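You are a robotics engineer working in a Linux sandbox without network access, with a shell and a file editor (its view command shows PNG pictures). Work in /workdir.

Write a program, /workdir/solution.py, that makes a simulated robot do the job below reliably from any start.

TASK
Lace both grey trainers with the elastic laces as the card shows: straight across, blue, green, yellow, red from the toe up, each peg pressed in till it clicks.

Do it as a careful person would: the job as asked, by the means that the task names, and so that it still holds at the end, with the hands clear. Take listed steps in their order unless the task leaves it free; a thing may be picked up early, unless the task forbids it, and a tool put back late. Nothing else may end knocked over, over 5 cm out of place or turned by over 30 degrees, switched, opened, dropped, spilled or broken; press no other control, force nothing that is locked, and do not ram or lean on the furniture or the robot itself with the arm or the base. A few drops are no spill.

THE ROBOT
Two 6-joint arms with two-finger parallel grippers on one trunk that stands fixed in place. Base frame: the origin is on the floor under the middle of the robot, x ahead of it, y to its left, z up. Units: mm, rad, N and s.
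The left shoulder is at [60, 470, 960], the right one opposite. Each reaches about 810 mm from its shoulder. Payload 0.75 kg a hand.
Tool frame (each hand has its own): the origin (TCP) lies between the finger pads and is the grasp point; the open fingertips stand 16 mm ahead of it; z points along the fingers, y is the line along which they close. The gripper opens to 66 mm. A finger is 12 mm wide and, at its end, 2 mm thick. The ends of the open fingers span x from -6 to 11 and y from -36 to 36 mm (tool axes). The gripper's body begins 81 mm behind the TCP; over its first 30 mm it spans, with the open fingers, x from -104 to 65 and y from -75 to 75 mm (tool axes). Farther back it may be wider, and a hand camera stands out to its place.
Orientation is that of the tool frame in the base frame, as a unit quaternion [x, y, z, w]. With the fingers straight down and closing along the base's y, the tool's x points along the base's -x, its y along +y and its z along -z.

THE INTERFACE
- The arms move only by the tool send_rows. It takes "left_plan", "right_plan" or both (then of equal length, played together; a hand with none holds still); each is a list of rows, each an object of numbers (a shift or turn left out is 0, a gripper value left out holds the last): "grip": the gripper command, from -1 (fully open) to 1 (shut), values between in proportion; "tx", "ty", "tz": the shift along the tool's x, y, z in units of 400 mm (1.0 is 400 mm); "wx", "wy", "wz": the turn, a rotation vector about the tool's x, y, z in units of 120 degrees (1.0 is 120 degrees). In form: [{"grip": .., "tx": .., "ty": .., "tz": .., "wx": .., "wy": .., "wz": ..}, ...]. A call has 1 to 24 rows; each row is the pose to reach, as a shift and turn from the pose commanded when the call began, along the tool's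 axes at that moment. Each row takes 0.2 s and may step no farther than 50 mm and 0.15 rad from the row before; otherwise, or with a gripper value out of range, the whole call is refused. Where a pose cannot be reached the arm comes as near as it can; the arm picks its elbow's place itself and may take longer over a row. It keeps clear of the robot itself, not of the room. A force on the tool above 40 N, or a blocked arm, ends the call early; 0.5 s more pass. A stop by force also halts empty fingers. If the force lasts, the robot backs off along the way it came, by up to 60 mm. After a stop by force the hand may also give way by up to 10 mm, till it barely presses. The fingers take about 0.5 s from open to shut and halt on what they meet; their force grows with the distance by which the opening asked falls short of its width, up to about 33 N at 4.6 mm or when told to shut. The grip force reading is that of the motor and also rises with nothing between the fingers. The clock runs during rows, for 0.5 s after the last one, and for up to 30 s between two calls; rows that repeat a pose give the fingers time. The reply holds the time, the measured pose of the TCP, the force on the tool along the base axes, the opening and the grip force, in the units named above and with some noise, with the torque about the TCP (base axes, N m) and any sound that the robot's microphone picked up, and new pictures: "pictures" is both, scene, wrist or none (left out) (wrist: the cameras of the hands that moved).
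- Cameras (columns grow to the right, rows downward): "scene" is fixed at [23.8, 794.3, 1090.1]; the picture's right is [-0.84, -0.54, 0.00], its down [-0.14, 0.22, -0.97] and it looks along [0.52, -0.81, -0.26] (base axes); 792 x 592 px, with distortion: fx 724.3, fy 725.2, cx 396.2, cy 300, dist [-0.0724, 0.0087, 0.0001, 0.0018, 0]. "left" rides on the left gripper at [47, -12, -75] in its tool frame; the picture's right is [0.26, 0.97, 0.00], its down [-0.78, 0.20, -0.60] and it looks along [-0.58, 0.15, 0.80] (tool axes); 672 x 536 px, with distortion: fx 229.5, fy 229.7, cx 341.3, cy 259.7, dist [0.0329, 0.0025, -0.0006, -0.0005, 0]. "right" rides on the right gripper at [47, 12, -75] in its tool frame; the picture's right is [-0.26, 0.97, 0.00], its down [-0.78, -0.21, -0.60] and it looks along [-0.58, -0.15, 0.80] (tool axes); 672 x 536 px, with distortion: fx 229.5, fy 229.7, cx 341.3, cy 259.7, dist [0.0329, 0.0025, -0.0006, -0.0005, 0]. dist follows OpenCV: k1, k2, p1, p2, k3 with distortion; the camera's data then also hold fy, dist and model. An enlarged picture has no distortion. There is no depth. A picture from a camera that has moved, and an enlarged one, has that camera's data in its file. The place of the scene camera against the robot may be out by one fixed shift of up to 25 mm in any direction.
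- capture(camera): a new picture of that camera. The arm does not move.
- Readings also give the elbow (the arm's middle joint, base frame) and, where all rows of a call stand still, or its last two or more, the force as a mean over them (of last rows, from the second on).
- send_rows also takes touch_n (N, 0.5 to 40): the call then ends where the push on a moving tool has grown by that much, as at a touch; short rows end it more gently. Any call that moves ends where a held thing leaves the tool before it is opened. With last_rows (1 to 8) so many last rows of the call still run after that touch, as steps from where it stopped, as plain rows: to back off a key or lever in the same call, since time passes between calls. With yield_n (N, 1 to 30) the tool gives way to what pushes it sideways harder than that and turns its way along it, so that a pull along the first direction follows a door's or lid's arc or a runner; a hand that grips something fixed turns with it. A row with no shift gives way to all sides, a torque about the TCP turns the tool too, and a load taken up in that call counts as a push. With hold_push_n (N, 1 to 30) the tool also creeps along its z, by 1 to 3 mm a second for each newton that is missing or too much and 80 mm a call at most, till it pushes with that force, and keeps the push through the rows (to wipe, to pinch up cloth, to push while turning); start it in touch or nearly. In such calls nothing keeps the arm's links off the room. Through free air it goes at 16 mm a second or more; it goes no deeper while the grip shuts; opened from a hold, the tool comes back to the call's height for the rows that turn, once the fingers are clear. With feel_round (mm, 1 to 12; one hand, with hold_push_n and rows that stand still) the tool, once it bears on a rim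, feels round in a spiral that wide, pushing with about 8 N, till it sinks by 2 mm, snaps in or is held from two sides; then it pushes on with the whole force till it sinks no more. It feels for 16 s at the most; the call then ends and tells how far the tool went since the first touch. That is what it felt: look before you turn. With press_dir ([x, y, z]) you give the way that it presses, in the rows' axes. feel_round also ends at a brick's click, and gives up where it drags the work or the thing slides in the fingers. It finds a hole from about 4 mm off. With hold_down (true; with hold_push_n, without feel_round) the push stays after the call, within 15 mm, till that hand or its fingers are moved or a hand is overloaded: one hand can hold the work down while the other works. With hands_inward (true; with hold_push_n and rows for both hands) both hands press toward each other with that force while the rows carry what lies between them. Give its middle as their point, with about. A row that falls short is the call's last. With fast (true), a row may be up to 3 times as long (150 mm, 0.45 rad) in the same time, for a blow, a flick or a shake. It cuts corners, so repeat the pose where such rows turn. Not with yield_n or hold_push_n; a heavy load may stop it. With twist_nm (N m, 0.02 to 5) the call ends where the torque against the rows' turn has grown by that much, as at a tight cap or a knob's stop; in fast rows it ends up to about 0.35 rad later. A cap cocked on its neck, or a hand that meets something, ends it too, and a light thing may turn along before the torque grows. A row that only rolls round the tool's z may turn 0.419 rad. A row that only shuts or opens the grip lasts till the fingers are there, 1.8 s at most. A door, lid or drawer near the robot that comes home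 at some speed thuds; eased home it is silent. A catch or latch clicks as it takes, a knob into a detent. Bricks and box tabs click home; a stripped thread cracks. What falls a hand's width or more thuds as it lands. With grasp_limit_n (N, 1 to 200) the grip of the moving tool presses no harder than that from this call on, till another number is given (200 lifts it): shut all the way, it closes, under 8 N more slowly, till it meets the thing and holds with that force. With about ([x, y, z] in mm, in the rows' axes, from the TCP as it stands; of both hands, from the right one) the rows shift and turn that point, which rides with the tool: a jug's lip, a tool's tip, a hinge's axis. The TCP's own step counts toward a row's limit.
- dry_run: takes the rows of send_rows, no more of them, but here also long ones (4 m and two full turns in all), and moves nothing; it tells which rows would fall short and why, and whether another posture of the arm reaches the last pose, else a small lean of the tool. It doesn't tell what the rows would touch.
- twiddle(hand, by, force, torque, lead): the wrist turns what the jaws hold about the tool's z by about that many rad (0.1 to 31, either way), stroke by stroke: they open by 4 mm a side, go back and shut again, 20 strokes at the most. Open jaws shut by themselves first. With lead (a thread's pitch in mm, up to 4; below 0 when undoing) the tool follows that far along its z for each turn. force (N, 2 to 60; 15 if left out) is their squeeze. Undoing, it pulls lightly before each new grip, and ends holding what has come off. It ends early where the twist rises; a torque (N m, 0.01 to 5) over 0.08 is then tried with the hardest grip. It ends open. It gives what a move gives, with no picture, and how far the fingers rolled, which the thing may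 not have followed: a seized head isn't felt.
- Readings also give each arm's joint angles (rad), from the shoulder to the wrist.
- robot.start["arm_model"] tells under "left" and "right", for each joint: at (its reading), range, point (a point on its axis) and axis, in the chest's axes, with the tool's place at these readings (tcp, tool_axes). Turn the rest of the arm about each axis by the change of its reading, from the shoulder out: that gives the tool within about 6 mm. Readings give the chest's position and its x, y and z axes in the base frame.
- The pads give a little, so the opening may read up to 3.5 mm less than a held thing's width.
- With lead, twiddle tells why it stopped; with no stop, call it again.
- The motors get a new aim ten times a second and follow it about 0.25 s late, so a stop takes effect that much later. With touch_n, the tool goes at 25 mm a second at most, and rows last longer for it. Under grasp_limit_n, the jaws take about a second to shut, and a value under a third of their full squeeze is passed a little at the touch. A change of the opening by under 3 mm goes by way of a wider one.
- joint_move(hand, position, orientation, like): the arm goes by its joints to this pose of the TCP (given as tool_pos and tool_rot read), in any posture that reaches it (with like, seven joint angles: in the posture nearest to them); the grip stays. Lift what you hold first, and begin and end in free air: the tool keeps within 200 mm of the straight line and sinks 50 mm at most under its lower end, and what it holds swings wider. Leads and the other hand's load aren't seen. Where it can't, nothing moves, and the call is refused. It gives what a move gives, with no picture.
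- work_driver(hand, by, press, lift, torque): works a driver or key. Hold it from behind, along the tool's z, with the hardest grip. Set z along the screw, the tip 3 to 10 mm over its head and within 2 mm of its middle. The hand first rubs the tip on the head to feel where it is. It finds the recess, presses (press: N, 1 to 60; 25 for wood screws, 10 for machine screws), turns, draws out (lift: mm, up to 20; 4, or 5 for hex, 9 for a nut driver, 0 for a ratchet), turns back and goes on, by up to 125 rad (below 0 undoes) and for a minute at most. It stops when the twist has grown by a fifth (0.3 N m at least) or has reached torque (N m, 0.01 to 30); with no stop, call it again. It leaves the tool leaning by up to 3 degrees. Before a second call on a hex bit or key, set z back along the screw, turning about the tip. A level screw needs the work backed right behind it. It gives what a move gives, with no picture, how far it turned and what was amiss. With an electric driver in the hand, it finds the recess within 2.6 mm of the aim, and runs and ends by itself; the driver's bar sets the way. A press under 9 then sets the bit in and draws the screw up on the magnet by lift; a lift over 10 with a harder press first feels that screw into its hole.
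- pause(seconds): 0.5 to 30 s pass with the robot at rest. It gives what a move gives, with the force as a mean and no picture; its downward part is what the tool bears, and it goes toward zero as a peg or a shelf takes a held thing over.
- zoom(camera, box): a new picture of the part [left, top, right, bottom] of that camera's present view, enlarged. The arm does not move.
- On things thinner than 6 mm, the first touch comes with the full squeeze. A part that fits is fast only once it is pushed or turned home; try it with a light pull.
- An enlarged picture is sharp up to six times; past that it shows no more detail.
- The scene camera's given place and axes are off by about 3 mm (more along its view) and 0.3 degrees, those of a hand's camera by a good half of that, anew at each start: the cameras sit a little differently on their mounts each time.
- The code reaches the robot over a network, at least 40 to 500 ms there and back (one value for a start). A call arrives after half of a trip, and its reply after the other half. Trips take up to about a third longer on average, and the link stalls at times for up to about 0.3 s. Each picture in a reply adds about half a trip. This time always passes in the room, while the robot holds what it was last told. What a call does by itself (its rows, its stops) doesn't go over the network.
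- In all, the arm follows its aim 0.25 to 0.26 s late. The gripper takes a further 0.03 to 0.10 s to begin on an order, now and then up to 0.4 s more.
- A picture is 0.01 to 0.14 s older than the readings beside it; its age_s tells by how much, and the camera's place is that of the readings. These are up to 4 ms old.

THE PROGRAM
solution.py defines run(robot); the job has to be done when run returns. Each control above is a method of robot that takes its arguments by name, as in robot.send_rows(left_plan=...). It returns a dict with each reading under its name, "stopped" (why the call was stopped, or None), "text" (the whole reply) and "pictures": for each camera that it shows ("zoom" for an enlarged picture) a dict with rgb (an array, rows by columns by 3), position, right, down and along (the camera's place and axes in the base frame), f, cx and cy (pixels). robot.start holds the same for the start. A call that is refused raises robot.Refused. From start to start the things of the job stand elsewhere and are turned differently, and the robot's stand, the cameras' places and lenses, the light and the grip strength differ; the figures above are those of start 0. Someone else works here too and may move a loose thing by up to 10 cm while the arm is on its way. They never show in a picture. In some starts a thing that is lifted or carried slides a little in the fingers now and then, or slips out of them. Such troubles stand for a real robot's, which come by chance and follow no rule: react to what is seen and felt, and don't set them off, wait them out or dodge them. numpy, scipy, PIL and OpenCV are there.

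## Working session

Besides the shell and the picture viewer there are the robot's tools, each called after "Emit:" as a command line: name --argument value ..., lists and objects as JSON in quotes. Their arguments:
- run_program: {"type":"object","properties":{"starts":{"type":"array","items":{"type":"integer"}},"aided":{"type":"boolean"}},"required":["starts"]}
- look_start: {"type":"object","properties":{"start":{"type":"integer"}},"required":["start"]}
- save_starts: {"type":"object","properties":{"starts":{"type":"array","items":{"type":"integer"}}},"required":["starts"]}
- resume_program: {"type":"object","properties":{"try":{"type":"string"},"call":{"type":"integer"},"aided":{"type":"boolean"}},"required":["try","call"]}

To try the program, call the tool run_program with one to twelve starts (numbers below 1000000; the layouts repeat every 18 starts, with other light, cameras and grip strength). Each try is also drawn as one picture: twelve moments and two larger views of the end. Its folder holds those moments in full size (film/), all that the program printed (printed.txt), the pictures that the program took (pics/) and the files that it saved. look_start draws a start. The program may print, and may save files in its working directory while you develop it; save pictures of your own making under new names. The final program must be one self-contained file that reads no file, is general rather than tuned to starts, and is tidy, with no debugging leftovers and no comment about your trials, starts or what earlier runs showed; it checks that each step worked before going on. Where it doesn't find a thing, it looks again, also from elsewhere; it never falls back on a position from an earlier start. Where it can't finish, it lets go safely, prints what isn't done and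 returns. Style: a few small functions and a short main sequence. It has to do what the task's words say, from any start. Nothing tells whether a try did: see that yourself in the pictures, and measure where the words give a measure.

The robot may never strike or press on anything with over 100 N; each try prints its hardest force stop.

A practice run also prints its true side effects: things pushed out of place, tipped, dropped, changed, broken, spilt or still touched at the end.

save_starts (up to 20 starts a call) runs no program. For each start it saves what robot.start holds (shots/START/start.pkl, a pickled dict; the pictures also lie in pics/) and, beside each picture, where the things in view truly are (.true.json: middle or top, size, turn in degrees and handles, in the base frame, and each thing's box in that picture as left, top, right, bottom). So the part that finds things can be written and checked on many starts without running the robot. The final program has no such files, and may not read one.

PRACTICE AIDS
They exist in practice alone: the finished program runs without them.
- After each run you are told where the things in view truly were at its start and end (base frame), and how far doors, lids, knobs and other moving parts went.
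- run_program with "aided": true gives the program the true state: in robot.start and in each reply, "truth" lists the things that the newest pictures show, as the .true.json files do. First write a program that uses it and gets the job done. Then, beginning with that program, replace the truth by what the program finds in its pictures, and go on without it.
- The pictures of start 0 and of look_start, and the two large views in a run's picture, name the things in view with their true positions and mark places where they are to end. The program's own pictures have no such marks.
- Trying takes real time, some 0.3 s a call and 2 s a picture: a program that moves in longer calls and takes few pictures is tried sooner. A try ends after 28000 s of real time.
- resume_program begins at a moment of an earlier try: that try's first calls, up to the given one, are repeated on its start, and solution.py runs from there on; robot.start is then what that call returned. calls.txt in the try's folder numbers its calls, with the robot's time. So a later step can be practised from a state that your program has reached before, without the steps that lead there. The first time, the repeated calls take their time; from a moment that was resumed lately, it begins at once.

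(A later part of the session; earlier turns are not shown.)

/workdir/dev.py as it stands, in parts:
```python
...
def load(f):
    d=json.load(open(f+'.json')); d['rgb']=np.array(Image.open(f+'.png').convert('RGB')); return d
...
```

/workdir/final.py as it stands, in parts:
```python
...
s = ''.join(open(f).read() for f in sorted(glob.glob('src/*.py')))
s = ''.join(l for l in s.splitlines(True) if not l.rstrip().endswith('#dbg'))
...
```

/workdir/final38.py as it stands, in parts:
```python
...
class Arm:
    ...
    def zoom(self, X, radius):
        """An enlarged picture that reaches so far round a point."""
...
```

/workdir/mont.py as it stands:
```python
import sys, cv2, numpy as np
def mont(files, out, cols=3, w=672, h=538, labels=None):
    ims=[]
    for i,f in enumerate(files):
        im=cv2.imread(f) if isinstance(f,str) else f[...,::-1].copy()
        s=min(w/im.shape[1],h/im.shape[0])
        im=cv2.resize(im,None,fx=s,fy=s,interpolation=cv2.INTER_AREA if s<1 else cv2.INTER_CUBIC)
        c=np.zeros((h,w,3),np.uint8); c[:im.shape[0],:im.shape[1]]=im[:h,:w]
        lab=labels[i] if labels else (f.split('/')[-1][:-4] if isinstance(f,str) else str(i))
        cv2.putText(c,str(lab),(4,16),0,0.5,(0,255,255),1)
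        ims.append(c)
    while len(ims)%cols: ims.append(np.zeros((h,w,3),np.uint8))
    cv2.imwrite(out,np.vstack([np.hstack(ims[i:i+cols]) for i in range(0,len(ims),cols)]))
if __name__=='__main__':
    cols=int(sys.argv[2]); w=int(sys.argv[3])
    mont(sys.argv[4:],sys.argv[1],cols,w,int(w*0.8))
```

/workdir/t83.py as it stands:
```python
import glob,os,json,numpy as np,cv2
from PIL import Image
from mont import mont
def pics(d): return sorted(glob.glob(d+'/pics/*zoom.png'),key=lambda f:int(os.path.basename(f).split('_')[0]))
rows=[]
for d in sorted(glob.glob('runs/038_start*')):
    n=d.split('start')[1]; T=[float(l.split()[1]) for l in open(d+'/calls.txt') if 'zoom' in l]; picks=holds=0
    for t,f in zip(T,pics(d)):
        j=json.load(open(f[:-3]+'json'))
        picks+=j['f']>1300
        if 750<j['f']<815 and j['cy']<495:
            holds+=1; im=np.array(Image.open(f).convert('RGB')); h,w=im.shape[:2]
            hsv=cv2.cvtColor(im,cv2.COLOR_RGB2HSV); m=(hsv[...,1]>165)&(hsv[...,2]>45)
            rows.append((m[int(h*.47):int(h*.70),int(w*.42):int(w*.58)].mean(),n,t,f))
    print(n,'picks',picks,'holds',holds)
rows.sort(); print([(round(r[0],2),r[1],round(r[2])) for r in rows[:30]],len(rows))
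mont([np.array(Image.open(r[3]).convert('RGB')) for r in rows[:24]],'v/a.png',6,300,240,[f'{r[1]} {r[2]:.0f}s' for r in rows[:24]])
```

View /workdir/v/a.png

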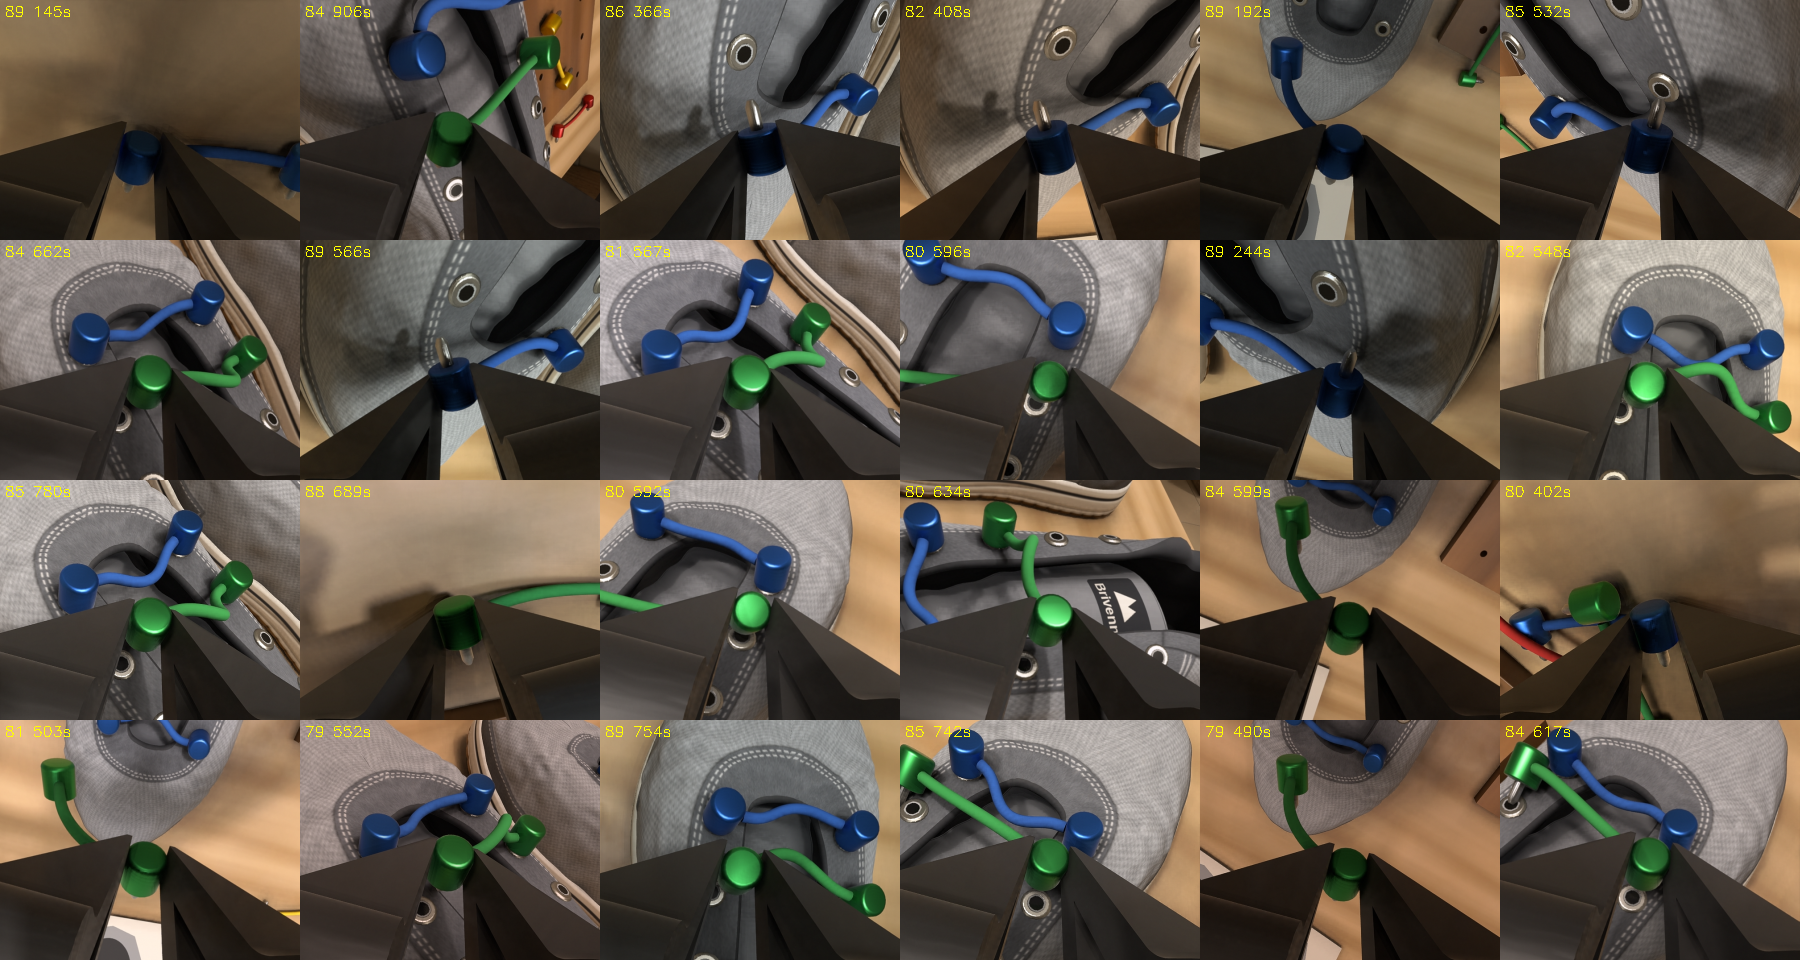

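```bash
cd /workdir; cat >> t83.py <<'EOF'
rows.sort(key=lambda r:(r[1],r[2]))
crops=[]
for r in rows:
    im=np.array(Image.open(r[3]).convert('RGB')); h,w=im.shape[:2]
    c=im[int(h*.38):int(h*.85),int(w*.31):int(w*.69)]; crops.append((255*(c/255.)**.7).astype(np.uint8))
mont(crops,'v/a.png',22,86,86,[f'{r[1]} {r[2]:.0f}' for r in rows])
EOF
python3 t83.py >/dev/null
```

```text
(no output)
```

View /workdir/v/a.png

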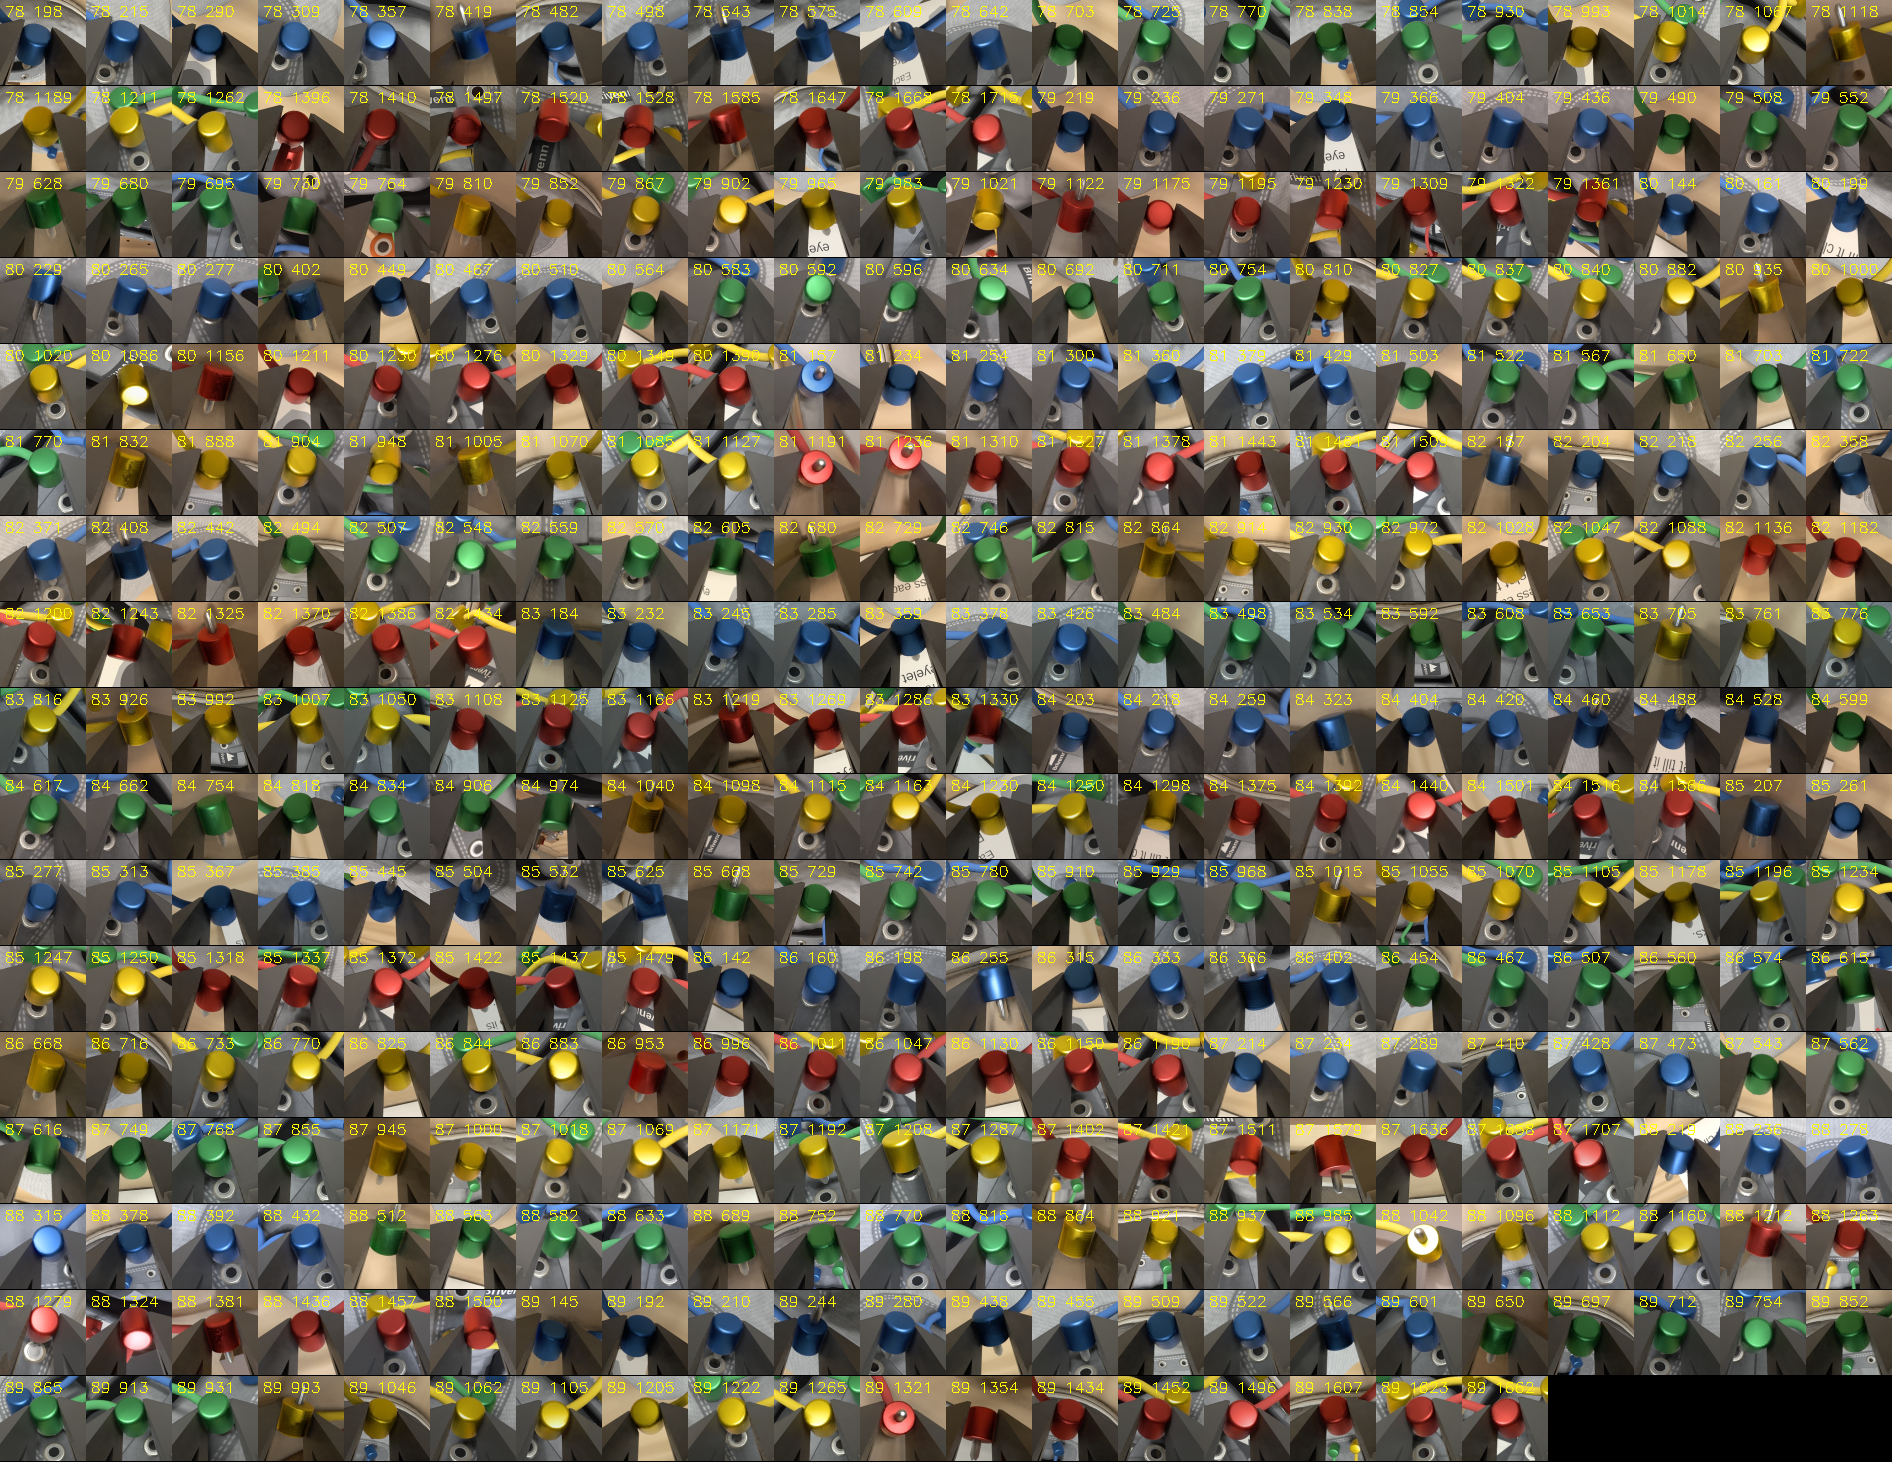

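```bash
cd /workdir; cat > t84.py <<'EOF'
import glob,os,json,numpy as np
from PIL import Image
from mont import mont
def pics(d): return sorted(glob.glob(d+'/pics/*zoom.png'),key=lambda f:int(os.path.basename(f).split('_')[0]))
ims=[];lab=[]
for d in sorted(glob.glob('runs/038_start*')):
    n=d.split('start')[1]; L=[l.split() for l in open(d+'/calls.txt') if l[0].isdigit()]; Z=[i for i,l in enumerate(L) if 'zoom' in l]; fs=pics(d); s=''
    for f in fs:
        j=json.load(open(f[:-3]+'json')); s+='P' if j['f']>1300 else 'h' if 750<j['f']<815 and j['cy']<495 else '.'
    jm=[l[1] for l in L if l[3]=='joint_move'][2:]; pa=[l[1] for l in L if l[3]=='pause']
    bad=[i for i,c in enumerate(s) if c=='P' and 'h' not in s[i+1:i+3]]
    print(n,'resync',jm,'pause',pa,'picks w/o hold',[(L[Z[i]][1],Z[i+1]-Z[i]-1) for i in bad])
    for i in bad:
        for k in (i,i+1): ims.append(np.array(Image.open(fs[k]).convert('RGB'))); lab.append(f'{n} {L[Z[k]][1]}')
mont(ims,'v/a.png',8,240,192,lab)
EOF
python3 t84.py
```

```text
78 resync [] pause [] picks w/o hold [('883.4', 11), ('1448.5', 13)]
79 resync [] pause [] picks w/o hold []
80 resync [] pause [] picks w/o hold [('363.4', 10), ('1050.4', 12)]
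81 resync [] pause [] picks w/o hold [('205.8', 12)]
82 resync ['657.3'] pause [] picks w/o hold [('294.2', 19), ('645.3', 13), ('774.0', 13)]
83 resync [] pause [] picks w/o hold []
84 resync [] pause [] picks w/o hold [('869.8', 12), ('933.5', 13)]
85 resync [] pause [] picks w/o hold [('158.5', 20), ('416.2', 11), ('466.1', 17), ('552.9', 9), ('579.3', 13), ('823.0', 16), ('858.0', 22)]
86 resync [] pause [] picks w/o hold [('294.7', 8)]
87 resync [] pause [] picks w/o hold [('664.4', 17), ('1337.2', 18)]
88 resync ['485.2'] pause [] picks w/o hold [('196.4', 6), ('474.2', 13)]
89 resync [] pause [] picks w/o hold [('348.8', 8), ('373.0', 21), ('799.7', 19), ('1545.8', 24)]
```

View /workdir/v/a.png

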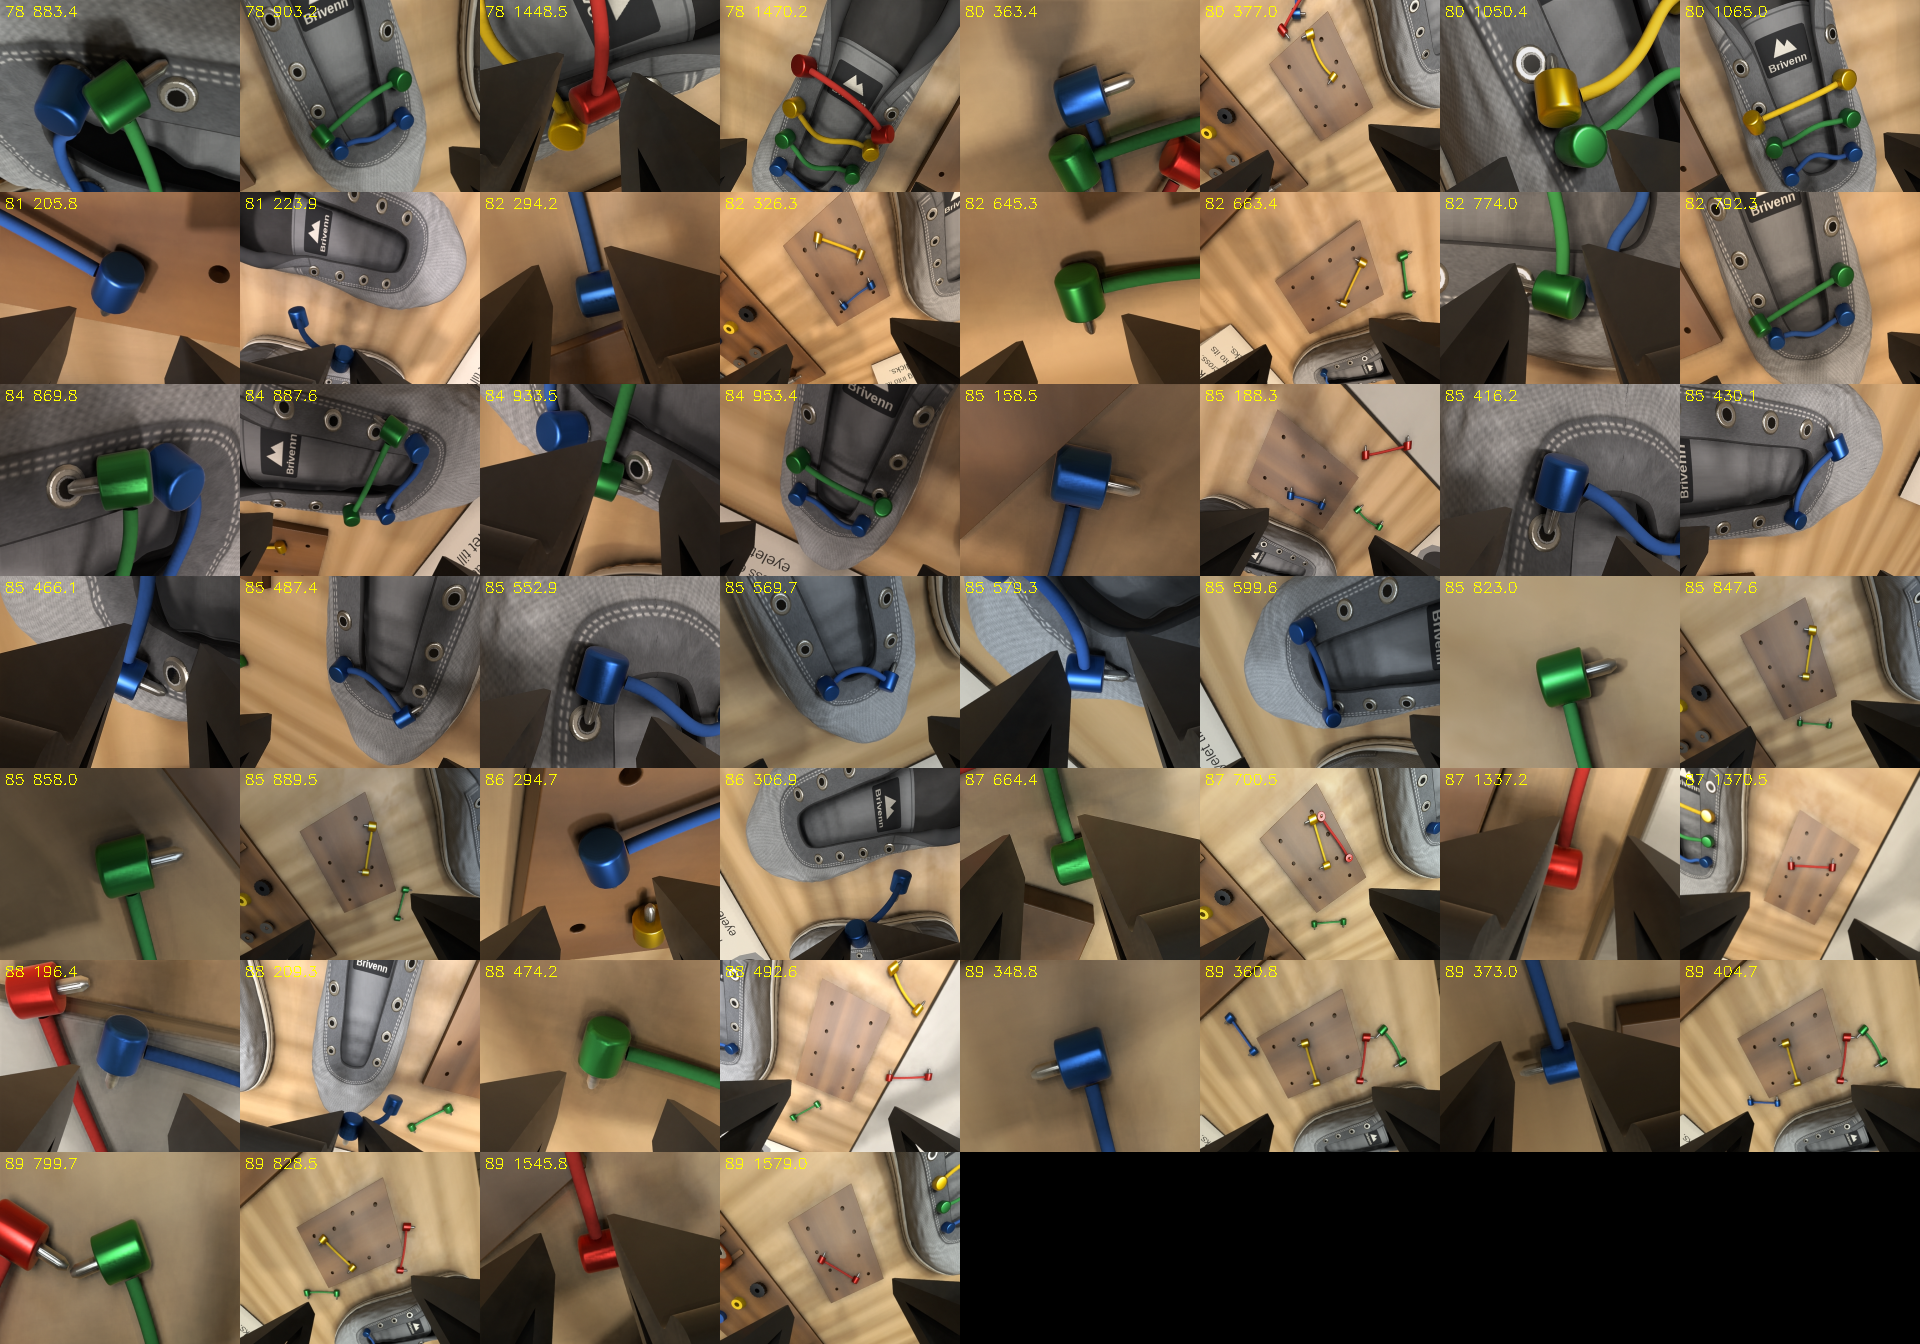

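```bash
cd /workdir; awk '$2>644 && $2<664' runs/038_start82/calls.txt; echo; awk '$2>473 && $2<493' runs/038_start88/calls.txt; cmp solution.py runs/038_start89/solution.py && echo "solution.py is the file that ran"; grep -n "^import\|^from" solution.py; grep -n -i "start \?[0-9]\|trial\|debug\|truth\|pickle\|open(" solution.py; python3 - <<'EOF'
import ast,re
s=open('/workdir/solution.py').read(); t=ast.parse(s)
names=[n.name for n in ast.walk(t) if isinstance(n,(ast.FunctionDef,ast.ClassDef))]+[x.id for n in t.body if isinstance(n,ast.Assign) for tg in n.targets for x in ast.walk(tg) if isinstance(x,ast.Name)]
print('unused:',[n for n in names if len(re.findall(r'\b'+n+r'\b',s))<2 and not n.startswith('__')])
EOF
tail -22 solution.py
```

```text
449 645.2 s send_rows
450 645.3 s zoom
451 646.6 s send_rows
452 647.4 s send_rows
453 648.9 s send_rows
454 649.7 s send_rows
455 650.5 s send_rows
456 651.8 s send_rows
457 653.0 s send_rows
458 655.3 s send_rows
459 656.5 s send_rows
460 657.3 s joint_move
461 658.9 s send_rows
462 660.4 s send_rows
463 663.2 s send_rows
464 663.4 s zoom

296 473.9 s send_rows
297 474.2 s zoom
298 475.6 s send_rows
299 476.5 s send_rows
300 477.5 s send_rows
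301 478.4 s send_rows
302 479.4 s send_rows
303 480.9 s send_rows
304 482.6 s send_rows
305 484.3 s send_rows
306 485.2 s joint_move
307 486.9 s send_rows
308 488.4 s send_rows
309 490.2 s send_rows
310 492.3 s send_rows
311 492.6 s zoom
solution.py is the file that ran
7:from contextlib import suppress
8:from copy import copy
10:import cv2
11:import numpy as np
12:from scipy.optimize import least_squares
13:from scipy.spatial import cKDTree
14:from scipy.spatial.transform import Rotation
unused: ['run']
    left, right = Bench(arms[0], *shoes), Bench(arms[1], *shoes[::-1])
    for bench in left, right:
        retry(bench.get_ready)
        bench.look_round(LACES)
        bench.withdraw()
    return {'left': with_helper(left, right), 'right': with_helper(right, left)}


def run(robot):
    """Lace both shoes from the toe up, then go over all the laces once more."""
    done = {(side, colour): False for colour in COLOURS for side in ('left', 'right')}
    try:
        teams = prepare(robot)
        for side, colour in 2 * list(done):
            done[side, colour] = lace(teams[side], colour)
            for bench in teams[side]:
                bench.withdraw()
    except Failed as trouble:
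        print('Stopped:', trouble)
    for side, colour in done:
        if not done[side, colour]:
            print('Not done: the %s lace of the %s shoe' % (colour, side))
```

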